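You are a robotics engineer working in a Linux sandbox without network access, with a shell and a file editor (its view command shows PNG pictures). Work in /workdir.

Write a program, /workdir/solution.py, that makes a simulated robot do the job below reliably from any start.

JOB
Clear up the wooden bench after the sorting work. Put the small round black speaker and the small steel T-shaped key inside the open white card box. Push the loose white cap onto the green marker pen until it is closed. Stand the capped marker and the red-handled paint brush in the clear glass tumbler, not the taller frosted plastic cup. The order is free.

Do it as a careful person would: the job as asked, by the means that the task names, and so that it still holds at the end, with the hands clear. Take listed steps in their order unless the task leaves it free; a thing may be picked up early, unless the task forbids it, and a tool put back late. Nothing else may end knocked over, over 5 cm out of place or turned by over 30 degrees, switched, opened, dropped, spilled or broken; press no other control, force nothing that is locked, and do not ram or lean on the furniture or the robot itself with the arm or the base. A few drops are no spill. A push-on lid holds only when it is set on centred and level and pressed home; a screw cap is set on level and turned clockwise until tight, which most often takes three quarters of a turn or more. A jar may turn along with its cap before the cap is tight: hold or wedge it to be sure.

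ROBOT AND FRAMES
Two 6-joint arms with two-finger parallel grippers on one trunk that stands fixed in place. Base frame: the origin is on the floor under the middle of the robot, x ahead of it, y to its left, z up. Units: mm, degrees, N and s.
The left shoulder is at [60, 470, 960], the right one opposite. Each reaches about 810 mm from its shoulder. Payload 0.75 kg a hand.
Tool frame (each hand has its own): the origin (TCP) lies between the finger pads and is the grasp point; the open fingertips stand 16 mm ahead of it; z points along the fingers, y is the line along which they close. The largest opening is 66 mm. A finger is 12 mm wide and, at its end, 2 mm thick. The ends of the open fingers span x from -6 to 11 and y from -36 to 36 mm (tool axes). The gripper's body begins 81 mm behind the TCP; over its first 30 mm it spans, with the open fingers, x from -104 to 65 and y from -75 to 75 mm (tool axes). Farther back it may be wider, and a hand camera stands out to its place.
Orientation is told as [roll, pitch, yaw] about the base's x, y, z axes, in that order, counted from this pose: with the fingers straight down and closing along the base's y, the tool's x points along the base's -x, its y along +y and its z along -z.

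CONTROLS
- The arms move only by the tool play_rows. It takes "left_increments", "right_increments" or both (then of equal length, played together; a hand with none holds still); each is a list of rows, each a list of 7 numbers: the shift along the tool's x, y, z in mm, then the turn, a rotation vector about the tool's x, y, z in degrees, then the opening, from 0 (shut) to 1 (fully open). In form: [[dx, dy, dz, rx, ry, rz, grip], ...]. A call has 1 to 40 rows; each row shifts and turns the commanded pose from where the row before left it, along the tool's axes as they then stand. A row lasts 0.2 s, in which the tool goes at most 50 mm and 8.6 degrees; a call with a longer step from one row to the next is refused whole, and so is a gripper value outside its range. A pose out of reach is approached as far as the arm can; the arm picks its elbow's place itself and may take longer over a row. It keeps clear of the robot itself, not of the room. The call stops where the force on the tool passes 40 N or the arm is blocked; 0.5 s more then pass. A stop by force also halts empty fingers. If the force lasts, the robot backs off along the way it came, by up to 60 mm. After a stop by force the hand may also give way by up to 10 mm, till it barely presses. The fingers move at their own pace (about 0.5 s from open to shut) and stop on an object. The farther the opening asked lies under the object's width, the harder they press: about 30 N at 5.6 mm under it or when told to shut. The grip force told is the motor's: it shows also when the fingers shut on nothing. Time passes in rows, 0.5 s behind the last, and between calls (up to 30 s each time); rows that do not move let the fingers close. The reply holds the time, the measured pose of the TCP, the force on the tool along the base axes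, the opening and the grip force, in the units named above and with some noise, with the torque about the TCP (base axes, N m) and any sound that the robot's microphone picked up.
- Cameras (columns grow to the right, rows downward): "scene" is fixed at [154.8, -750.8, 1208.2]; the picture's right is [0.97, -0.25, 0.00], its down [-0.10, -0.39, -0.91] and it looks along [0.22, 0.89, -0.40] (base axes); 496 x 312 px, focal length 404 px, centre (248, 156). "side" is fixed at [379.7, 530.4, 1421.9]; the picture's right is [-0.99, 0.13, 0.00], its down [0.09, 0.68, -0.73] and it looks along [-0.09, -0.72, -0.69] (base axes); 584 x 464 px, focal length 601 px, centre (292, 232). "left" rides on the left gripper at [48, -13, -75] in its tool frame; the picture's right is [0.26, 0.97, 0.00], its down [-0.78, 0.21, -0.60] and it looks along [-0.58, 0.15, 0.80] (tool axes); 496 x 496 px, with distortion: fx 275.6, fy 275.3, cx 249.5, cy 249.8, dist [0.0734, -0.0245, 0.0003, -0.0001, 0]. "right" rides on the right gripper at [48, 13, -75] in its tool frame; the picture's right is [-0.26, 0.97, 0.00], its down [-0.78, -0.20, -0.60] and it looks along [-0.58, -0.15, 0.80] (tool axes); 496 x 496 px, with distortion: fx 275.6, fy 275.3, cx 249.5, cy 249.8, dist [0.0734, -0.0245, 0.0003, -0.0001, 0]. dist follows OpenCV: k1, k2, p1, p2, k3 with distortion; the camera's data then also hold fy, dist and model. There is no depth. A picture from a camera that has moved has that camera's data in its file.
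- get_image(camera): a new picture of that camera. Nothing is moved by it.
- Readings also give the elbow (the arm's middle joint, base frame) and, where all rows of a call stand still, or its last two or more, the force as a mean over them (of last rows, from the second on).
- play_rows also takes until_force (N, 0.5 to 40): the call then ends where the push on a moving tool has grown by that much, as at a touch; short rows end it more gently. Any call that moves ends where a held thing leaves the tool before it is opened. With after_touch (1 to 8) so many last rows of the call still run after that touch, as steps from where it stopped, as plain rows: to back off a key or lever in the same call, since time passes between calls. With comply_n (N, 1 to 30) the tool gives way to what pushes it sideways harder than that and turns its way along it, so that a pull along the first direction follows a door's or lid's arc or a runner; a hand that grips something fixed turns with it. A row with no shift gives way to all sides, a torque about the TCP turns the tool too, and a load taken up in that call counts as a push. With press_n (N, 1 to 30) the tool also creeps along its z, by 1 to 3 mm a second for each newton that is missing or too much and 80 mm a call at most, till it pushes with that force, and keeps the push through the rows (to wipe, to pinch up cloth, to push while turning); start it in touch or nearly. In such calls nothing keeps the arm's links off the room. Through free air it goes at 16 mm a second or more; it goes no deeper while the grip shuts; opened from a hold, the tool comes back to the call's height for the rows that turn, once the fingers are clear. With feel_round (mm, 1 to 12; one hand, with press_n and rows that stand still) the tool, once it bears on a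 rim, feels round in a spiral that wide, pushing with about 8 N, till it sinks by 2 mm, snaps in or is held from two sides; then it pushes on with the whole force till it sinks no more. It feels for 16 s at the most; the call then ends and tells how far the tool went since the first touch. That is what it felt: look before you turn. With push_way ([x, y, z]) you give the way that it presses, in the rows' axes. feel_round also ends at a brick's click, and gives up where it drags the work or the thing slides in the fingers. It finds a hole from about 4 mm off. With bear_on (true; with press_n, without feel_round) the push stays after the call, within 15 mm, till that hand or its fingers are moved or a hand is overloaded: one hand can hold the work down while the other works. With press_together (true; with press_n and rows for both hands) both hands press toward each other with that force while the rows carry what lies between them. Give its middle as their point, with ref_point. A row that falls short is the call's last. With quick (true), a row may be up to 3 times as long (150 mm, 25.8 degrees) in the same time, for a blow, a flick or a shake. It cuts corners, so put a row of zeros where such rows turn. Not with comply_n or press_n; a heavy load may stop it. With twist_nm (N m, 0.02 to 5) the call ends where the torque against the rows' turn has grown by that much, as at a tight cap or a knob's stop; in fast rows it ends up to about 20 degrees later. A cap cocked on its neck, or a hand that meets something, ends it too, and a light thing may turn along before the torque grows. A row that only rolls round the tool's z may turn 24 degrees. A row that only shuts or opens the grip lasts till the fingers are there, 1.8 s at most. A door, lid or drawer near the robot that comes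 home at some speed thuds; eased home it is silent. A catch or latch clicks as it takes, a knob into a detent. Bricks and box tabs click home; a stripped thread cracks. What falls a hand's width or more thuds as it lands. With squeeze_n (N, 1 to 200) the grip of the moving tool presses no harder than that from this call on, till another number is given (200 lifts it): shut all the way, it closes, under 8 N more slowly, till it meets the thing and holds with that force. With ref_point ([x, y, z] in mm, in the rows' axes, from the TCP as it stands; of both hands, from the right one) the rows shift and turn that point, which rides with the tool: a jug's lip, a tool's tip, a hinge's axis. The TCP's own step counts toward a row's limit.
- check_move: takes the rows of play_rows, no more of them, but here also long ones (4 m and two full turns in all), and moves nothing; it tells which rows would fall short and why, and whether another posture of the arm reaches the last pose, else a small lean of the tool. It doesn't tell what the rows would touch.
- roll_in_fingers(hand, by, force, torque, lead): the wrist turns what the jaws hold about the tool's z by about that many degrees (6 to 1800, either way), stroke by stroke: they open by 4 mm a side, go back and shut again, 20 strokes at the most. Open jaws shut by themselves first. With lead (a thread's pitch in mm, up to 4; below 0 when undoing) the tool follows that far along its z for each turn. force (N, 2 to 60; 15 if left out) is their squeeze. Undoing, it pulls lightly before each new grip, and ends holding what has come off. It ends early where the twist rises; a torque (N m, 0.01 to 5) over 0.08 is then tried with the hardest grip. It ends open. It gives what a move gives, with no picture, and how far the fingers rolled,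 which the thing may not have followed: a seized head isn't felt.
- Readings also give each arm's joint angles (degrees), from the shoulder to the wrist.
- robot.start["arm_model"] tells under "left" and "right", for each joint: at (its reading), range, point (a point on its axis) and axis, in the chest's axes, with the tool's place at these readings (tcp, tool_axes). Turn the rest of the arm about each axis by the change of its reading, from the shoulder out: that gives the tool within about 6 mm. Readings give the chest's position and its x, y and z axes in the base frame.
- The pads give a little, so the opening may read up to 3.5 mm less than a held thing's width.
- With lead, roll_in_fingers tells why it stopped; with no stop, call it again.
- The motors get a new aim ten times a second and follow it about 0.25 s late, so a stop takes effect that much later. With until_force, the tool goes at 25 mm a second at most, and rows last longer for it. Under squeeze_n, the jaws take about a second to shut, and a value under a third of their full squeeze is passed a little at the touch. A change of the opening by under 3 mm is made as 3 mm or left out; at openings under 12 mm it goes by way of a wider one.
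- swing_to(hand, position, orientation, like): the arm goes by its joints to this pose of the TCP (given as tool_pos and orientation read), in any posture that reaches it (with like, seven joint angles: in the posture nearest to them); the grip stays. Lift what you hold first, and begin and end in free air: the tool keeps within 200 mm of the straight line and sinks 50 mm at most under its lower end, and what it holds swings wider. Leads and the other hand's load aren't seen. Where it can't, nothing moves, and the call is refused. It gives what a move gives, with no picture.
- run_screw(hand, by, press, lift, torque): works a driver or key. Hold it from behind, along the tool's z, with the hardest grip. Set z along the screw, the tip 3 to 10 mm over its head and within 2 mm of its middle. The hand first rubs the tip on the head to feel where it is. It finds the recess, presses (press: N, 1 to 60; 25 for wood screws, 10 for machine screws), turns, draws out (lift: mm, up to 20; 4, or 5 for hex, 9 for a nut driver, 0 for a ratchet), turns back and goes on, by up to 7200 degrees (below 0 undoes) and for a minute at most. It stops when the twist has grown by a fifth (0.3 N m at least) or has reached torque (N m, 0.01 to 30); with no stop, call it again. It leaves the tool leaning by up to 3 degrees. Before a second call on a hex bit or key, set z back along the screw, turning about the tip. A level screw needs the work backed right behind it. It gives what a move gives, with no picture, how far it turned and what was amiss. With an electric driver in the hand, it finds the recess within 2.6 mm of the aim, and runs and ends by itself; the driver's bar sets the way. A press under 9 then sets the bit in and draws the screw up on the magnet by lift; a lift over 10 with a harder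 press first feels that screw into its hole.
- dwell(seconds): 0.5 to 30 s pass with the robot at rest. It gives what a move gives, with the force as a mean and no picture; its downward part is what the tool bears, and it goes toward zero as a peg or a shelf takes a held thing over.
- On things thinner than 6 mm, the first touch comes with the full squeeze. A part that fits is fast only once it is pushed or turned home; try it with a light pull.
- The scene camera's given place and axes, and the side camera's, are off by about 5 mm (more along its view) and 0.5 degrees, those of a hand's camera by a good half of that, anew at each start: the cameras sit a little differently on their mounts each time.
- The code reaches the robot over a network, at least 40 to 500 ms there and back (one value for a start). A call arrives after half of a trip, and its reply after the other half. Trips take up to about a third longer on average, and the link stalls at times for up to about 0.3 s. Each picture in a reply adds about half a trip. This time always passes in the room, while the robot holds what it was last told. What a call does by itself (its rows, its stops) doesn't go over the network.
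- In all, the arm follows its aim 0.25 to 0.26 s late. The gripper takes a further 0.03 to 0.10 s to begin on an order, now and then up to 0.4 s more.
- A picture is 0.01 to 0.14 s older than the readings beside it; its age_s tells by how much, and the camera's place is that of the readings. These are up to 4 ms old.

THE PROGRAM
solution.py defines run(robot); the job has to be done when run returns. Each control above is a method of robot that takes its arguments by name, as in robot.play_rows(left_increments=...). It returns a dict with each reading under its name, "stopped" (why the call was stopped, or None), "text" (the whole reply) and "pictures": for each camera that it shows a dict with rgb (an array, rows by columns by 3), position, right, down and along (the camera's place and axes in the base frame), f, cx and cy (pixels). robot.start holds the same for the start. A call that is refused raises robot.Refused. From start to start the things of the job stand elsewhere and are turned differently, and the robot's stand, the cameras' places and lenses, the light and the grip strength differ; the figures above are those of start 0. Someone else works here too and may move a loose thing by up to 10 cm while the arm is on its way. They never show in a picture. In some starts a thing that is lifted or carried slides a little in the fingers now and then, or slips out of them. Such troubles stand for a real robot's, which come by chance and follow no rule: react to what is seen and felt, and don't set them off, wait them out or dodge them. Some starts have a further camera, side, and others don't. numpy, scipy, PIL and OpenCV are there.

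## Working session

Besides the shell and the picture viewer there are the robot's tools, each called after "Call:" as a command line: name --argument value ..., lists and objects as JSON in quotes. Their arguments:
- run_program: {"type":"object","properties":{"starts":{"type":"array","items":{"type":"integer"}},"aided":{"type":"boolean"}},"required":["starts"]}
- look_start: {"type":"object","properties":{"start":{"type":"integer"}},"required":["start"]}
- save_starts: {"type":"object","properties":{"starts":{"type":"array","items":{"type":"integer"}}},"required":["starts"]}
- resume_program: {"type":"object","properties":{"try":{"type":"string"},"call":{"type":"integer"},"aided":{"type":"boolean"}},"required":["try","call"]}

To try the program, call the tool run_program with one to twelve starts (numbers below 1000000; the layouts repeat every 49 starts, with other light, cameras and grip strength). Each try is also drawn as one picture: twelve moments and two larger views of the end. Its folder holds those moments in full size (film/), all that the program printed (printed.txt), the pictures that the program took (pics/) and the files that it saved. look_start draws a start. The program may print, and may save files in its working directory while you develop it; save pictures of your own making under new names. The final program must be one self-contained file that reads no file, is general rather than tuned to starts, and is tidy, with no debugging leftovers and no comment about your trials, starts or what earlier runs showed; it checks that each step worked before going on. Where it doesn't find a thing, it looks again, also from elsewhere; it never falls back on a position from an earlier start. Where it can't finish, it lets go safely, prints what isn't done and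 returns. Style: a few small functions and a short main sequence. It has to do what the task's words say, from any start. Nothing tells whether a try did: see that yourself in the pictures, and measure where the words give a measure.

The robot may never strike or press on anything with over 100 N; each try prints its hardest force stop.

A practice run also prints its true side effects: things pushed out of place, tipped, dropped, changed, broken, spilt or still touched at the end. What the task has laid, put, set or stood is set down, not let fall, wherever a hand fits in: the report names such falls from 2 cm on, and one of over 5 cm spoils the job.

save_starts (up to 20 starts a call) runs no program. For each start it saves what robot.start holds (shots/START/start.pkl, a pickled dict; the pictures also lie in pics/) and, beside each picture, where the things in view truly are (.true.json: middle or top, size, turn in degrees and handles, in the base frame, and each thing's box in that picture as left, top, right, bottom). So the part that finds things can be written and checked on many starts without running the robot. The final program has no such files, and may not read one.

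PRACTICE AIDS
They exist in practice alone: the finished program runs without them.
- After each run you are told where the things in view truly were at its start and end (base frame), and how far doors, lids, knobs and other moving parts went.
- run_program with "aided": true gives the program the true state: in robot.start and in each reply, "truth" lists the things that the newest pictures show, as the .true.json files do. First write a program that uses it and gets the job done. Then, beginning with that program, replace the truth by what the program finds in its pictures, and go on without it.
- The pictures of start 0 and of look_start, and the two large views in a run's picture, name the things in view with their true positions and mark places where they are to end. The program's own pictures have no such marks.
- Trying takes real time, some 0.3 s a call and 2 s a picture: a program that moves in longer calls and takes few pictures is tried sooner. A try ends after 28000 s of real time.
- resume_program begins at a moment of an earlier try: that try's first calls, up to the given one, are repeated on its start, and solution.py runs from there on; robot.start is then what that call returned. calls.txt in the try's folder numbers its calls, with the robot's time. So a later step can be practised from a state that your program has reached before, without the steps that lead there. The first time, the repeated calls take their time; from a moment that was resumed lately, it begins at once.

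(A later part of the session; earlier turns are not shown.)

Call:
run_program --starts '[263,220,221,222,223,224,225,226,227,228,229,230]'

```text
start 263: the program ran to its end; ended at 726 s after 232 calls; force stops 0; side effects: none; picture: runs/039_start263/film.png
truly, at the start (base frame, mm): small black speaker middle [284.0, -402.0, 742.0], turned -6.0 degrees; white card insert top [413.0, -465.0, 736.0], turned -113.0 degrees; small steel t key middle [250.0, -478.0, 738.0], turned -121.0 degrees; green marker middle [262.0, -297.0, 743.0], turned -45.0 degrees; glass tumbler middle [481.0, -297.0, 780.0], turned -135.0 degrees; narrow red paint brush middle [437.0, -140.0, 741.0], turned 47.0 degrees; frosted plastic cup middle [529.0, -373.0, 797.0], turned -135.0 degrees; white card insert middle [413.0, -465.0, 763.0], turned -113.0 degrees; marker cap middle [352.0, -207.0, 752.0], turned -135.0 degrees; black trim bar middle [318.0, -559.0, 741.0], turned -45.0 degrees; perfume bottle sprayer middle [297.0, -639.0, 749.0], slid to -0.0 (shut 0.0, open 2.0); red perfume bottle middle [247.0, -631.0, 749.0], turned -10.0 degrees; pale grey light switch middle [124.0, -551.0, 740.0], turned -118.0 degrees
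truly, at the end (base frame, mm): small black speaker middle [406.0, -474.0, 750.0], turned -133.0 degrees; white card insert top [413.0, -465.0, 736.0], turned -113.0 degrees; small steel t key middle [422.0, -465.0, 742.0], turned -110.0 degrees; green marker middle [473.0, -274.0, 801.0], turned 90.0 degrees; glass tumbler middle [481.0, -297.0, 780.0], turned -135.0 degrees; narrow red paint brush middle [489.0, -320.0, 819.0], turned -91.0 degrees; marker cap middle [472.0, -272.0, 853.0], turned -120.0 degrees; white card insert middle [413.0, -465.0, 763.0], turned -113.0 degrees; frosted plastic cup middle [529.0, -373.0, 797.0], turned -135.0 degrees; black trim bar middle [318.0, -559.0, 741.0], turned -45.0 degrees; pale grey light switch middle [124.0, -551.0, 740.0], turned -118.0 degrees; red perfume bottle middle [247.0, -631.0, 749.0], turned -10.0 degrees; perfume bottle sprayer middle [297.0, -639.0, 749.0], slid to -0.0 (shut 0.0, open 2.0); black webbing strap middle [91.0, -569.0, 743.0], its own corners [[-1.0, -657.0, 735.0], [106.0, -538.0, 747.0], [109.0, -508.0, 741.0], [-17.0, -631.0, 735.0]], 88% lying open; blue bottle opener middle [179.0, -663.0, 736.0], turned 165.0 degrees
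truly, parts that move: perfume bottle sprayer slides from 0 (shut) to 2 (open) mm: -0 at the start, -0 to -0 on the way, -0 at the end

start 220: the program ran to its end; ended at 571 s after 203 calls; force stops 0; side effects: none; picture: runs/039_start220/film.png
truly, at the start (base frame, mm): small black speaker middle [450.0, -172.0, 742.0], turned -90.0 degrees; white card insert top [552.0, -69.0, 736.0], turned 100.0 degrees; small steel t key middle [423.0, -62.0, 738.0], turned -63.0 degrees; green marker middle [345.0, -25.0, 743.0], turned 0.0 degrees; glass tumbler middle [432.0, 44.0, 780.0], turned 91.0 degrees; narrow red paint brush middle [416.0, 221.0, 741.0], turned -88.0 degrees; marker cap middle [345.0, 102.0, 752.0], turned -90.0 degrees; pale grey light switch middle [427.0, -302.0, 740.0], turned -73.0 degrees; black webbing strap middle [416.0, -338.0, 743.0], its own corners [[414.0, -466.0, 735.0], [406.0, -305.0, 747.0], [387.0, -282.0, 741.0], [384.0, -459.0, 735.0]], 88% lying open; white card insert middle [552.0, -69.0, 763.0], turned 100.0 degrees; black trim bar middle [570.0, -170.0, 741.0], turned 0.0 degrees; red perfume bottle middle [571.0, -271.0, 749.0], turned 35.0 degrees; frosted plastic cup middle [588.0, 110.0, 797.0], turned -90.0 degrees; perfume bottle sprayer middle [612.0, -242.0, 749.0], slid to -0.0 (shut 0.0, open 2.0); blue bottle opener middle [545.0, -343.0, 736.0], turned -150.0 degrees; black three-way socket wrench middle [515.0, 285.0, 742.0], turned -90.0 degrees
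truly, at the end (base frame, mm): small black speaker middle [562.0, -54.0, 753.0], turned -59.0 degrees; white card insert top [552.0, -69.0, 736.0], turned 100.0 degrees; small steel t key middle [572.0, -77.0, 742.0], turned 110.0 degrees; green marker middle [422.0, 61.0, 801.0], turned -74.0 degrees; glass tumbler middle [432.0, 44.0, 780.0], turned 91.0 degrees; narrow red paint brush middle [453.0, 44.0, 818.0], turned 4.0 degrees; black webbing strap middle [416.0, -338.0, 743.0], its own corners [[414.0, -466.0, 735.0], [406.0, -305.0, 747.0], [387.0, -282.0, 741.0], [384.0, -459.0, 735.0]], 88% lying open; pale grey light switch middle [427.0, -302.0, 740.0], turned -73.0 degrees; black power adapter middle [451.0, -539.0, 749.0], turned 176.0 degrees; black three-way socket wrench middle [515.0, 285.0, 742.0], turned -90.0 degrees; marker cap middle [423.0, 64.0, 853.0], turned -166.0 degrees; big led bulb middle [520.0, -483.0, 765.0], turned -76.0 degrees; blue plastic clip middle [473.0, -581.0, 744.0], turned -178.0 degrees; blue bottle opener middle [545.0, -343.0, 736.0], turned -150.0 degrees; red perfume bottle middle [571.0, -271.0, 749.0], turned 35.0 degrees; white power adapter middle [468.0, -643.0, 748.0], turned -79.0 degrees
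truly, parts that move: perfume bottle sprayer slides from 0 (shut) to 2 (open) mm: -0 at the start, -0 to -0 on the way, -0 at the end

start 221: the program ran to its end; ended at 612 s after 202 calls; force stops 0; side effects: none; picture: runs/039_start221/film.png
truly, at the start (base frame, mm): small black speaker middle [409.0, -204.0, 742.0], turned -175.0 degrees; white card insert top [561.0, -78.0, 736.0], turned -48.0 degrees; small steel t key middle [425.0, -70.0, 738.0], turned -128.0 degrees; green marker middle [345.0, -25.0, 743.0], turned 0.0 degrees; glass tumbler middle [434.0, 118.0, 780.0], turned -46.0 degrees; narrow red paint brush middle [381.0, 276.0, 741.0], turned -103.0 degrees; marker cap middle [345.0, 102.0, 752.0], turned -90.0 degrees; frosted plastic cup middle [588.0, 110.0, 797.0], turned -90.0 degrees; pale grey light switch middle [427.0, -302.0, 740.0], turned -73.0 degrees; white card insert middle [561.0, -78.0, 763.0], turned -48.0 degrees; black three-way socket wrench middle [515.0, 285.0, 742.0], turned -90.0 degrees; black webbing strap middle [416.0, -338.0, 743.0], its own corners [[414.0, -465.0, 735.0], [406.0, -305.0, 747.0], [387.0, -282.0, 741.0], [384.0, -458.0, 735.0]], 88% lying open; black trim bar middle [570.0, -170.0, 741.0], turned 0.0 degrees; red perfume bottle middle [571.0, -271.0, 749.0], turned 35.0 degrees; perfume bottle sprayer middle [612.0, -242.0, 749.0], slid to -0.0 (shut 0.0, open 2.0); blue bottle opener middle [546.0, -343.0, 736.0], turned -150.0 degrees
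truly, at the end (base frame, mm): small black speaker middle [572.0, -75.0, 748.0], turned -75.0 degrees; small steel t key middle [562.0, -53.0, 742.0], turned 134.0 degrees; green marker middle [455.0, 134.0, 801.0], turned -125.0 degrees; glass tumbler middle [434.0, 118.0, 780.0], turned -46.0 degrees; narrow red paint brush middle [414.0, 105.0, 820.0], turned -166.0 degrees; black webbing strap middle [416.0, -338.0, 743.0], its own corners [[414.0, -465.0, 735.0], [406.0, -305.0, 747.0], [387.0, -282.0, 741.0], [384.0, -458.0, 735.0]], 88% lying open; marker cap middle [455.0, 138.0, 853.0], turned -90.0 degrees; pale grey light switch middle [427.0, -302.0, 740.0], turned -73.0 degrees; black power adapter middle [451.0, -539.0, 749.0], turned 176.0 degrees; big led bulb middle [520.0, -483.0, 765.0], turned -76.0 degrees; black three-way socket wrench middle [515.0, 285.0, 742.0], turned -90.0 degrees; blue plastic clip middle [474.0, -581.0, 744.0], turned -178.0 degrees; blue bottle opener middle [546.0, -343.0, 736.0], turned -150.0 degrees; red perfume bottle middle [571.0, -271.0, 749.0], turned 35.0 degrees; white power adapter middle [468.0, -643.0, 748.0], turned -79.0 degrees
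truly, parts that move: perfume bottle sprayer slides from 0 (shut) to 2 (open) mm: -0 at the start, -0 to -0 on the way, -0 at the end

start 222: the program ran to its end; ended at 576 s after 209 calls; force stops 0; side effects: none; picture: runs/039_start222/film.png
truly, at the start (base frame, mm): small black speaker middle [401.0, -192.0, 742.0], turned -138.0 degrees; white card insert top [566.0, -50.0, 736.0], turned -61.0 degrees; small steel t key middle [459.0, -134.0, 738.0], turned -95.0 degrees; green marker middle [345.0, -25.0, 743.0], turned 0.0 degrees; glass tumbler middle [500.0, 130.0, 780.0], turned -90.0 degrees; narrow red paint brush middle [425.0, 169.0, 741.0], turned 110.0 degrees; marker cap middle [345.0, 102.0, 752.0], turned -90.0 degrees; pale grey light switch middle [427.0, -302.0, 740.0], turned -73.0 degrees; black webbing strap middle [416.0, -338.0, 743.0], its own corners [[414.0, -466.0, 735.0], [406.0, -305.0, 747.0], [387.0, -282.0, 741.0], [384.0, -459.0, 735.0]], 88% lying open; black trim bar middle [570.0, -170.0, 741.0], turned 0.0 degrees; red perfume bottle middle [571.0, -271.0, 749.0], turned 35.0 degrees; white card insert middle [566.0, -50.0, 763.0], turned -61.0 degrees; perfume bottle sprayer middle [612.0, -242.0, 749.0], slid to -0.0 (shut 0.0, open 2.0); frosted plastic cup middle [588.0, 110.0, 797.0], turned -90.0 degrees; blue bottle opener middle [545.0, -343.0, 736.0], turned -150.0 degrees; black three-way socket wrench middle [515.0, 285.0, 742.0], turned -90.0 degrees
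truly, at the end (base frame, mm): small black speaker middle [569.0, -35.0, 748.0], turned -172.0 degrees; white card insert top [565.0, -51.0, 736.0], turned -62.0 degrees; small steel t key middle [585.0, -38.0, 742.0], turned 127.0 degrees; green marker middle [481.0, 144.0, 801.0], turned -166.0 degrees; glass tumbler middle [500.0, 130.0, 780.0], turned -90.0 degrees; narrow red paint brush middle [523.0, 134.0, 819.0], turned 15.0 degrees; black webbing strap middle [416.0, -338.0, 743.0], its own corners [[414.0, -466.0, 735.0], [406.0, -305.0, 747.0], [387.0, -282.0, 741.0], [384.0, -459.0, 735.0]], 88% lying open; pale grey light switch middle [427.0, -302.0, 740.0], turned -73.0 degrees; marker cap middle [479.0, 150.0, 853.0], turned -110.0 degrees; black power adapter middle [451.0, -539.0, 749.0], turned 176.0 degrees; big led bulb middle [520.0, -483.0, 765.0], turned -76.0 degrees; black three-way socket wrench middle [515.0, 285.0, 742.0], turned -90.0 degrees; blue plastic clip middle [473.0, -581.0, 744.0], turned -178.0 degrees; blue bottle opener middle [545.0, -343.0, 736.0], turned -150.0 degrees; red perfume bottle middle [571.0, -271.0, 749.0], turned 35.0 degrees; round yellow sticker middle [468.0, -644.0, 762.0], its own corners [[455.0, -635.0, 762.0], [459.0, -657.0, 762.0], [485.0, -652.0, 762.0], [480.0, -630.0, 762.0]], 100% lying open
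truly, parts that move: perfume bottle sprayer slides from 0 (shut) to 2 (open) mm: -0 at the start, -0 to -0 on the way, -0 at the end

start 223: the program ran to its end; ended at 624 s after 204 calls; force stops 0; side effects: none; picture: runs/039_start223/film.png
truly, at the start (base frame, mm): small black speaker middle [358.0, -189.0, 742.0], turned -166.0 degrees; white card insert top [479.0, -55.0, 736.0], turned 96.0 degrees; small steel t key middle [448.0, -185.0, 738.0], turned 146.0 degrees; green marker middle [345.0, -25.0, 743.0], turned 0.0 degrees; glass tumbler middle [473.0, 74.0, 780.0], turned 75.0 degrees; narrow red paint brush middle [405.0, 223.0, 741.0], turned -95.0 degrees; marker cap middle [345.0, 102.0, 752.0], turned -90.0 degrees; white card insert middle [479.0, -55.0, 763.0], turned 96.0 degrees; pale grey light switch middle [427.0, -302.0, 740.0], turned -73.0 degrees; black webbing strap middle [416.0, -338.0, 743.0], its own corners [[414.0, -466.0, 735.0], [406.0, -305.0, 747.0], [387.0, -282.0, 741.0], [384.0, -459.0, 735.0]], 88% lying open; black trim bar middle [570.0, -170.0, 741.0], turned 0.0 degrees; red perfume bottle middle [571.0, -271.0, 749.0], turned 35.0 degrees; frosted plastic cup middle [588.0, 110.0, 797.0], turned -90.0 degrees; perfume bottle sprayer middle [612.0, -242.0, 749.0], slid to -0.0 (shut 0.0, open 2.0); blue bottle opener middle [545.0, -343.0, 736.0], turned -150.0 degrees; black three-way socket wrench middle [515.0, 285.0, 742.0], turned -90.0 degrees
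truly, at the end (base frame, mm): small black speaker middle [485.0, -52.0, 751.0], turned 61.0 degrees; small steel t key middle [486.0, -66.0, 742.0], turned 98.0 degrees; green marker middle [463.0, 83.0, 801.0], turned 34.0 degrees; glass tumbler middle [473.0, 74.0, 780.0], turned 75.0 degrees; narrow red paint brush middle [490.0, 90.0, 819.0], turned 54.0 degrees; black webbing strap middle [416.0, -338.0, 743.0], its own corners [[414.0, -466.0, 735.0], [406.0, -305.0, 747.0], [387.0, -282.0, 741.0], [384.0, -459.0, 735.0]], 88% lying open; pale grey light switch middle [427.0, -302.0, 740.0], turned -73.0 degrees; black power adapter middle [451.0, -539.0, 749.0], turned 176.0 degrees; marker cap middle [463.0, 83.0, 853.0], turned -179.0 degrees; black three-way socket wrench middle [515.0, 285.0, 742.0], turned -90.0 degrees; big led bulb middle [520.0, -483.0, 765.0], turned -76.0 degrees; blue plastic clip middle [473.0, -581.0, 744.0], turned -178.0 degrees; blue bottle opener middle [545.0, -343.0, 736.0], turned -150.0 degrees; round yellow sticker middle [468.0, -644.0, 762.0], its own corners [[455.0, -635.0, 762.0], [459.0, -657.0, 762.0], [485.0, -652.0, 762.0], [480.0, -630.0, 762.0]], 100% lying open; red perfume bottle middle [571.0, -271.0, 749.0], turned 35.0 degrees; white power adapter middle [468.0, -643.0, 748.0], turned -79.0 degrees
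truly, parts that move: perfume bottle sprayer slides from 0 (shut) to 2 (open) mm: -0 at the start, -0 to -0 on the way, -0 at the end

start 224: the program ran to its end; ended at 648 s after 211 calls; force stops 0; side effects: none; picture: runs/039_start224/film.png
truly, at the start (base frame, mm): small black speaker middle [390.0, -140.0, 742.0], turned 151.0 degrees; white card insert top [443.0, -30.0, 736.0], turned 79.0 degrees; small steel t key middle [452.0, -180.0, 738.0], turned -81.0 degrees; green marker middle [345.0, -25.0, 743.0], turned 0.0 degrees; glass tumbler middle [500.0, 130.0, 780.0], turned -90.0 degrees; narrow red paint brush middle [395.0, 184.0, 741.0], turned 99.0 degrees; marker cap middle [345.0, 102.0, 752.0], turned -90.0 degrees; white card insert middle [443.0, -30.0, 763.0], turned 79.0 degrees; pale grey light switch middle [427.0, -302.0, 740.0], turned -73.0 degrees; frosted plastic cup middle [588.0, 110.0, 797.0], turned -90.0 degrees; black webbing strap middle [416.0, -338.0, 743.0], its own corners [[414.0, -466.0, 735.0], [406.0, -305.0, 747.0], [387.0, -282.0, 741.0], [384.0, -459.0, 735.0]], 88% lying open; black three-way socket wrench middle [515.0, 285.0, 742.0], turned -90.0 degrees; black trim bar middle [570.0, -170.0, 741.0], turned 0.0 degrees; red perfume bottle middle [571.0, -271.0, 749.0], turned 35.0 degrees; perfume bottle sprayer middle [612.0, -242.0, 749.0], slid to -0.0 (shut 0.0, open 2.0); blue bottle opener middle [545.0, -343.0, 736.0], turned -150.0 degrees
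truly, at the end (base frame, mm): small black speaker middle [451.0, -31.0, 748.0], turned 25.0 degrees; small steel t key middle [443.0, -26.0, 742.0], turned 82.0 degrees; green marker middle [489.0, 151.0, 801.0], turned -34.0 degrees; glass tumbler middle [500.0, 130.0, 780.0], turned -90.0 degrees; narrow red paint brush middle [508.0, 103.0, 823.0], turned -68.0 degrees; black webbing strap middle [416.0, -338.0, 743.0], its own corners [[414.0, -466.0, 735.0], [406.0, -305.0, 747.0], [387.0, -282.0, 741.0], [384.0, -459.0, 735.0]], 88% lying open; pale grey light switch middle [427.0, -302.0, 740.0], turned -73.0 degrees; marker cap middle [488.0, 153.0, 853.0], turned -68.0 degrees; black power adapter middle [451.0, -539.0, 749.0], turned 176.0 degrees; black three-way socket wrench middle [515.0, 285.0, 742.0], turned -90.0 degrees; big led bulb middle [520.0, -483.0, 765.0], turned -76.0 degrees; blue plastic clip middle [473.0, -581.0, 744.0], turned -178.0 degrees; blue bottle opener middle [545.0, -343.0, 736.0], turned -150.0 degrees; round yellow sticker middle [468.0, -644.0, 762.0], its own corners [[455.0, -635.0, 762.0], [459.0, -657.0, 762.0], [485.0, -652.0, 762.0], [480.0, -630.0, 762.0]], 100% lying open; red perfume bottle middle [571.0, -271.0, 749.0], turned 35.0 degrees; white power adapter middle [468.0, -643.0, 748.0], turned -79.0 degrees
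truly, parts that move: perfume bottle sprayer slides from 0 (shut) to 2 (open) mm: -0 at the start, -0 to -0 on the way, -0 at the end

start 225: the program ran to its end; ended at 659 s after 227 calls; force stops 0; side effects: none; picture: runs/039_start225/film.png
truly, at the start (base frame, mm): small black speaker middle [368.0, -258.0, 742.0], turned 96.0 degrees; small steel t key middle [401.0, -99.0, 738.0], turned 128.0 degrees; green marker middle [345.0, -75.0, 743.0], turned 0.0 degrees; glass tumbler middle [500.0, 80.0, 780.0], turned -90.0 degrees; narrow red paint brush middle [388.0, 125.0, 741.0], turned 86.0 degrees; marker cap middle [345.0, 52.0, 752.0], turned -90.0 degrees; frosted plastic cup middle [588.0, 60.0, 797.0], turned -90.0 degrees; black three-way socket wrench middle [515.0, 235.0, 742.0], turned -90.0 degrees; pale grey light switch middle [427.0, -352.0, 740.0], turned -73.0 degrees; black webbing strap middle [416.0, -388.0, 743.0], its own corners [[414.0, -516.0, 735.0], [406.0, -355.0, 747.0], [387.0, -332.0, 741.0], [384.0, -509.0, 735.0]], 88% lying open; black trim bar middle [570.0, -220.0, 741.0], turned 0.0 degrees; white card insert middle [599.0, -89.0, 763.0], turned -87.0 degrees; red perfume bottle middle [571.0, -321.0, 749.0], turned 35.0 degrees; perfume bottle sprayer middle [612.0, -292.0, 749.0], slid to -0.0 (shut 0.0, open 2.0)
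truly, at the end (base frame, mm): small black speaker middle [612.0, -65.0, 746.0], turned -24.0 degrees; white card insert top [599.0, -89.0, 736.0], turned -88.0 degrees; small steel t key middle [601.0, -94.0, 742.0], turned 5.0 degrees; green marker middle [484.0, 91.0, 801.0], turned 136.0 degrees; glass tumbler middle [500.0, 80.0, 780.0], turned -90.0 degrees; narrow red paint brush middle [494.0, 59.0, 818.0], turned -109.0 degrees; black webbing strap middle [416.0, -388.0, 743.0], its own corners [[414.0, -516.0, 735.0], [406.0, -355.0, 747.0], [387.0, -332.0, 741.0], [384.0, -509.0, 735.0]], 88% lying open; pale grey light switch middle [427.0, -352.0, 740.0], turned -73.0 degrees; marker cap middle [482.0, 92.0, 853.0], turned 133.0 degrees; black power adapter middle [451.0, -589.0, 749.0], turned 176.0 degrees; big led bulb middle [520.0, -533.0, 765.0], turned -76.0 degrees; blue bottle opener middle [545.0, -393.0, 736.0], turned -150.0 degrees; black three-way socket wrench middle [515.0, 235.0, 742.0], turned -90.0 degrees; red perfume bottle middle [571.0, -321.0, 749.0], turned 35.0 degrees; blue plastic clip middle [473.0, -631.0, 744.0], turned -178.0 degrees
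truly, parts that move: perfume bottle sprayer slides from 0 (shut) to 2 (open) mm: -0 at the start, -0 to -0 on the way, -0 at the end
Trouble: the fingers missed the key
Trouble: the key was not where it had been seen

start 226: the program ran to its end; ended at 566 s after 200 calls; force stops 0; side effects: none; picture: runs/039_start226/film.png
truly, at the start (base frame, mm): small black speaker middle [359.0, -189.0, 742.0], turned 134.0 degrees; white card insert top [490.0, -28.0, 736.0], turned -97.0 degrees; small steel t key middle [452.0, -132.0, 738.0], turned 37.0 degrees; green marker middle [345.0, -25.0, 743.0], turned 0.0 degrees; glass tumbler middle [500.0, 130.0, 780.0], turned -90.0 degrees; narrow red paint brush middle [387.0, 195.0, 741.0], turned 93.0 degrees; white card insert middle [490.0, -28.0, 763.0], turned -97.0 degrees; marker cap middle [345.0, 102.0, 752.0], turned -90.0 degrees; pale grey light switch middle [427.0, -302.0, 740.0], turned -73.0 degrees; black webbing strap middle [416.0, -338.0, 743.0], its own corners [[414.0, -465.0, 735.0], [406.0, -305.0, 747.0], [387.0, -282.0, 741.0], [384.0, -458.0, 735.0]], 88% lying open; black trim bar middle [570.0, -170.0, 741.0], turned 0.0 degrees; red perfume bottle middle [571.0, -271.0, 749.0], turned 35.0 degrees; frosted plastic cup middle [588.0, 110.0, 797.0], turned -90.0 degrees; perfume bottle sprayer middle [612.0, -242.0, 749.0], slid to -0.0 (shut 0.0, open 2.0); blue bottle opener middle [546.0, -343.0, 736.0], turned -150.0 degrees; black three-way socket wrench middle [515.0, 285.0, 742.0], turned -90.0 degrees
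truly, at the end (base frame, mm): small black speaker middle [497.0, -15.0, 753.0], turned -167.0 degrees; white card insert top [490.0, -28.0, 736.0], turned -97.0 degrees; small steel t key middle [492.0, -44.0, 742.0], turned 89.0 degrees; green marker middle [491.0, 152.0, 800.0], turned 122.0 degrees; glass tumbler middle [500.0, 130.0, 780.0], turned -90.0 degrees; narrow red paint brush middle [518.0, 114.0, 818.0], turned -34.0 degrees; black webbing strap middle [416.0, -338.0, 743.0], its own corners [[414.0, -465.0, 735.0], [406.0, -305.0, 747.0], [387.0, -282.0, 741.0], [384.0, -458.0, 735.0]], 88% lying open; pale grey light switch middle [427.0, -302.0, 740.0], turned -73.0 degrees; marker cap middle [491.0, 153.0, 853.0], turned -93.0 degrees; black power adapter middle [451.0, -539.0, 749.0], turned 176.0 degrees; big led bulb middle [520.0, -483.0, 765.0], turned -76.0 degrees; black three-way socket wrench middle [515.0, 285.0, 742.0], turned -90.0 degrees; blue plastic clip middle [474.0, -581.0, 744.0], turned -178.0 degrees; blue bottle opener middle [546.0, -343.0, 736.0], turned -150.0 degrees; red perfume bottle middle [571.0, -271.0, 749.0], turned 35.0 degrees; white power adapter middle [468.0, -643.0, 748.0], turned -79.0 degrees
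truly, parts that move: perfume bottle sprayer slides from 0 (shut) to 2 (open) mm: -0 at the start, -0 to -0 on the way, -0 at the end

start 227: the program ran to its end; ended at 588 s after 205 calls; force stops 0; side effects: none; picture: runs/039_start227/film.png
truly, at the start (base frame, mm): small black speaker middle [388.0, -190.0, 742.0], turned -150.0 degrees; white card insert top [574.0, -44.0, 736.0], turned -161.0 degrees; small steel t key middle [462.0, -200.0, 738.0], turned -74.0 degrees; green marker middle [345.0, -25.0, 743.0], turned 0.0 degrees; glass tumbler middle [482.0, 101.0, 780.0], turned 83.0 degrees; narrow red paint brush middle [353.0, 256.0, 741.0], turned 88.0 degrees; marker cap middle [345.0, 102.0, 752.0], turned -90.0 degrees; frosted plastic cup middle [588.0, 110.0, 797.0], turned -90.0 degrees; black three-way socket wrench middle [515.0, 285.0, 742.0], turned -90.0 degrees; pale grey light switch middle [427.0, -302.0, 740.0], turned -73.0 degrees; white card insert middle [574.0, -44.0, 763.0], turned -161.0 degrees; black webbing strap middle [416.0, -338.0, 743.0], its own corners [[414.0, -465.0, 735.0], [406.0, -305.0, 747.0], [387.0, -282.0, 741.0], [384.0, -458.0, 735.0]], 88% lying open; black trim bar middle [570.0, -170.0, 741.0], turned 0.0 degrees; red perfume bottle middle [571.0, -271.0, 749.0], turned 35.0 degrees; perfume bottle sprayer middle [612.0, -242.0, 749.0], slid to -0.0 (shut 0.0, open 2.0); blue bottle opener middle [546.0, -343.0, 736.0], turned -150.0 degrees
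truly, at the end (base frame, mm): small black speaker middle [603.0, -18.0, 752.0], turned -45.0 degrees; small steel t key middle [568.0, -40.0, 742.0], turned 35.0 degrees; green marker middle [469.0, 115.0, 799.0], turned 21.0 degrees; glass tumbler middle [482.0, 101.0, 780.0], turned 83.0 degrees; narrow red paint brush middle [495.0, 118.0, 818.0], turned 63.0 degrees; black webbing strap middle [416.0, -338.0, 743.0], its own corners [[414.0, -465.0, 735.0], [406.0, -305.0, 747.0], [387.0, -282.0, 741.0], [384.0, -458.0, 735.0]], 88% lying open; pale grey light switch middle [427.0, -302.0, 740.0], turned -73.0 degrees; marker cap middle [478.0, 136.0, 846.0], turned 141.0 degrees; black power adapter middle [451.0, -539.0, 749.0], turned 176.0 degrees; big led bulb middle [520.0, -483.0, 765.0], turned -76.0 degrees; black three-way socket wrench middle [515.0, 285.0, 742.0], turned -90.0 degrees; blue plastic clip middle [474.0, -581.0, 744.0], turned -178.0 degrees; blue bottle opener middle [546.0, -343.0, 736.0], turned -150.0 degrees; red perfume bottle middle [571.0, -271.0, 749.0], turned 35.0 degrees; white power adapter middle [468.0, -643.0, 748.0], turned -79.0 degrees
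truly, parts that move: perfume bottle sprayer slides from 0 (shut) to 2 (open) mm: -0 at the start, -0 to -0 on the way, -0 at the end

start 228: the program ran to its end; ended at 635 s after 233 calls; force stops 0; side effects: none; picture: runs/039_start228/film.png
truly, at the start (base frame, mm): small black speaker middle [490.0, -205.0, 742.0], turned -123.0 degrees; white card insert top [615.0, -72.0, 736.0], turned 36.0 degrees; small steel t key middle [480.0, -127.0, 738.0], turned 23.0 degrees; green marker middle [395.0, -75.0, 743.0], turned 0.0 degrees; glass tumbler middle [550.0, 80.0, 780.0], turned -90.0 degrees; narrow red paint brush middle [446.0, 212.0, 741.0], turned 85.0 degrees; marker cap middle [395.0, 52.0, 752.0], turned -90.0 degrees; pale grey light switch middle [477.0, -352.0, 740.0], turned -73.0 degrees; black webbing strap middle [466.0, -388.0, 743.0], its own corners [[464.0, -516.0, 735.0], [456.0, -355.0, 747.0], [437.0, -332.0, 741.0], [434.0, -509.0, 735.0]], 88% lying open; black trim bar middle [620.0, -220.0, 741.0], turned 0.0 degrees; white card insert middle [615.0, -72.0, 763.0], turned 36.0 degrees; black three-way socket wrench middle [565.0, 235.0, 742.0], turned -90.0 degrees; frosted plastic cup middle [638.0, 60.0, 797.0], turned -90.0 degrees; red perfume bottle middle [621.0, -321.0, 749.0], turned 35.0 degrees; perfume bottle sprayer middle [662.0, -292.0, 749.0], slid to -0.0 (shut 0.0, open 2.0); blue bottle opener middle [595.0, -393.0, 736.0], turned -150.0 degrees
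truly, at the end (base frame, mm): small black speaker middle [643.0, -60.0, 749.0], turned -107.0 degrees; small steel t key middle [607.0, -80.0, 742.0], turned 27.0 degrees; green marker middle [533.0, 95.0, 801.0], turned -84.0 degrees; glass tumbler middle [550.0, 80.0, 780.0], turned -90.0 degrees; narrow red paint brush middle [570.0, 91.0, 818.0], turned 33.0 degrees; black webbing strap middle [466.0, -388.0, 743.0], its own corners [[464.0, -516.0, 735.0], [456.0, -355.0, 747.0], [437.0, -332.0, 741.0], [434.0, -509.0, 735.0]], 88% lying open; pale grey light switch middle [477.0, -352.0, 740.0], turned -73.0 degrees; marker cap middle [523.0, 101.0, 852.0], turned -71.0 degrees; black power adapter middle [501.0, -589.0, 749.0], turned 176.0 degrees; black three-way socket wrench middle [565.0, 235.0, 742.0], turned -90.0 degrees; big led bulb middle [570.0, -533.0, 765.0], turned -76.0 degrees; blue bottle opener middle [595.0, -393.0, 736.0], turned -150.0 degrees
truly, parts that move: perfume bottle sprayer slides from 0 (shut) to 2 (open) mm: -0 at the start, -0 to -0 on the way, -0 at the end
Trouble: the fingers missed the key
Trouble: the key was not where it had been seen

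start 229: the program ran to its end; ended at 590 s after 208 calls; force stops 0; side effects: none; picture: runs/039_start229/film.png
truly, at the start (base frame, mm): small black speaker middle [375.0, -214.0, 742.0], turned -88.0 degrees; white card insert top [587.0, -63.0, 736.0], turned -173.0 degrees; small steel t key middle [406.0, -86.0, 738.0], turned 96.0 degrees; green marker middle [345.0, -25.0, 743.0], turned 0.0 degrees; glass tumbler middle [500.0, 130.0, 780.0], turned -90.0 degrees; narrow red paint brush middle [384.0, 293.0, 741.0], turned 91.0 degrees; marker cap middle [345.0, 102.0, 752.0], turned -90.0 degrees; frosted plastic cup middle [588.0, 110.0, 797.0], turned -90.0 degrees; pale grey light switch middle [427.0, -302.0, 740.0], turned -73.0 degrees; black webbing strap middle [416.0, -338.0, 743.0], its own corners [[414.0, -466.0, 735.0], [406.0, -305.0, 747.0], [387.0, -282.0, 741.0], [384.0, -459.0, 735.0]], 88% lying open; black three-way socket wrench middle [515.0, 285.0, 742.0], turned -90.0 degrees
truly, at the end (base frame, mm): small black speaker middle [603.0, -49.0, 750.0], turned -92.0 degrees; white card insert top [585.0, -64.0, 736.0], turned -173.0 degrees; small steel t key middle [586.0, -61.0, 742.0], turned -7.0 degrees; green marker middle [505.0, 148.0, 799.0], turned -82.0 degrees; glass tumbler middle [500.0, 130.0, 780.0], turned -90.0 degrees; narrow red paint brush middle [521.0, 129.0, 818.0], turned 6.0 degrees; black webbing strap middle [416.0, -338.0, 743.0], its own corners [[414.0, -466.0, 735.0], [406.0, -305.0, 747.0], [387.0, -282.0, 741.0], [384.0, -459.0, 735.0]], 88% lying open; pale grey light switch middle [427.0, -302.0, 740.0], turned -73.0 degrees; black power adapter middle [451.0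, -539.0, 749.0], turned 176.0 degrees; marker cap middle [526.0, 153.0, 847.0], turned 90.0 degrees; black three-way socket wrench middle [515.0, 285.0, 742.0], turned -90.0 degrees; big led bulb middle [520.0, -483.0, 765.0], turned -76.0 degrees; blue plastic clip middle [473.0, -581.0, 744.0], turned -178.0 degrees; blue bottle opener middle [545.0, -343.0, 736.0], turned -150.0 degrees; red perfume bottle middle [571.0, -271.0, 749.0], turned 35.0 degrees; white power adapter middle [468.0, -643.0, 748.0], turned -79.0 degrees
truly, parts that move: perfume bottle sprayer slides from 0 (shut) to 2 (open) mm: -0 at the start, -0 to -0 on the way, -0 at the end

start 230: the program ran to its end; ended at 591 s after 209 calls; force stops 0; side effects: none; picture: runs/039_start230/film.png
truly, at the start (base frame, mm): small black speaker middle [362.0, -202.0, 742.0], turned 23.0 degrees; white card insert top [549.0, -48.0, 736.0], turned 131.0 degrees; small steel t key middle [420.0, -117.0, 738.0], turned 87.0 degrees; green marker middle [345.0, -25.0, 743.0], turned 0.0 degrees; glass tumbler middle [500.0, 130.0, 780.0], turned -90.0 degrees; narrow red paint brush middle [412.0, 170.0, 741.0], turned 85.0 degrees; marker cap middle [345.0, 102.0, 752.0], turned -90.0 degrees; pale grey light switch middle [427.0, -302.0, 740.0], turned -73.0 degrees; white card insert middle [549.0, -48.0, 763.0], turned 131.0 degrees; black webbing strap middle [416.0, -338.0, 743.0], its own corners [[414.0, -465.0, 735.0], [406.0, -305.0, 747.0], [387.0, -282.0, 741.0], [384.0, -458.0, 735.0]], 88% lying open; black trim bar middle [570.0, -170.0, 741.0], turned 0.0 degrees; red perfume bottle middle [571.0, -271.0, 749.0], turned 35.0 degrees; frosted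 plastic cup middle [588.0, 110.0, 797.0], turned -90.0 degrees; perfume bottle sprayer middle [612.0, -242.0, 749.0], slid to -0.0 (shut 0.0, open 2.0); blue bottle opener middle [546.0, -343.0, 736.0], turned -150.0 degrees; black three-way socket wrench middle [515.0, 285.0, 742.0], turned -90.0 degrees
truly, at the end (base frame, mm): small black speaker middle [562.0, -39.0, 751.0], turned 137.0 degrees; white card insert top [549.0, -48.0, 736.0], turned 131.0 degrees; small steel t key middle [549.0, -49.0, 742.0], turned 49.0 degrees; green marker middle [474.0, 133.0, 801.0], turned 63.0 degrees; glass tumbler middle [500.0, 130.0, 780.0], turned -90.0 degrees; narrow red paint brush middle [518.0, 144.0, 818.0], turned 43.0 degrees; black webbing strap middle [416.0, -338.0, 743.0], its own corners [[414.0, -465.0, 735.0], [406.0, -305.0, 747.0], [387.0, -282.0, 741.0], [384.0, -458.0, 735.0]], 88% lying open; pale grey light switch middle [427.0, -302.0, 740.0], turned -73.0 degrees; marker cap middle [472.0, 140.0, 853.0], turned 95.0 degrees; black power adapter middle [451.0, -539.0, 749.0], turned 176.0 degrees; big led bulb middle [520.0, -483.0, 765.0], turned -76.0 degrees; black three-way socket wrench middle [515.0, 285.0, 742.0], turned -90.0 degrees; blue plastic clip middle [474.0, -581.0, 744.0], turned -178.0 degrees; blue bottle opener middle [546.0, -343.0, 736.0], turned -150.0 degrees; red perfume bottle middle [571.0, -271.0, 749.0], turned 35.0 degrees; round yellow sticker middle [468.0, -644.0, 762.0], its own corners [[455.0, -635.0, 762.0], [459.0, -657.0, 762.0], [485.0, -652.0, 762.0], [481.0, -630.0, 762.0]], 100% lying open
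truly, parts that move: perfume bottle sprayer slides from 0 (shut) to 2 (open) mm: -0 at the start, -0 to -0 on the way, -0 at the end
```

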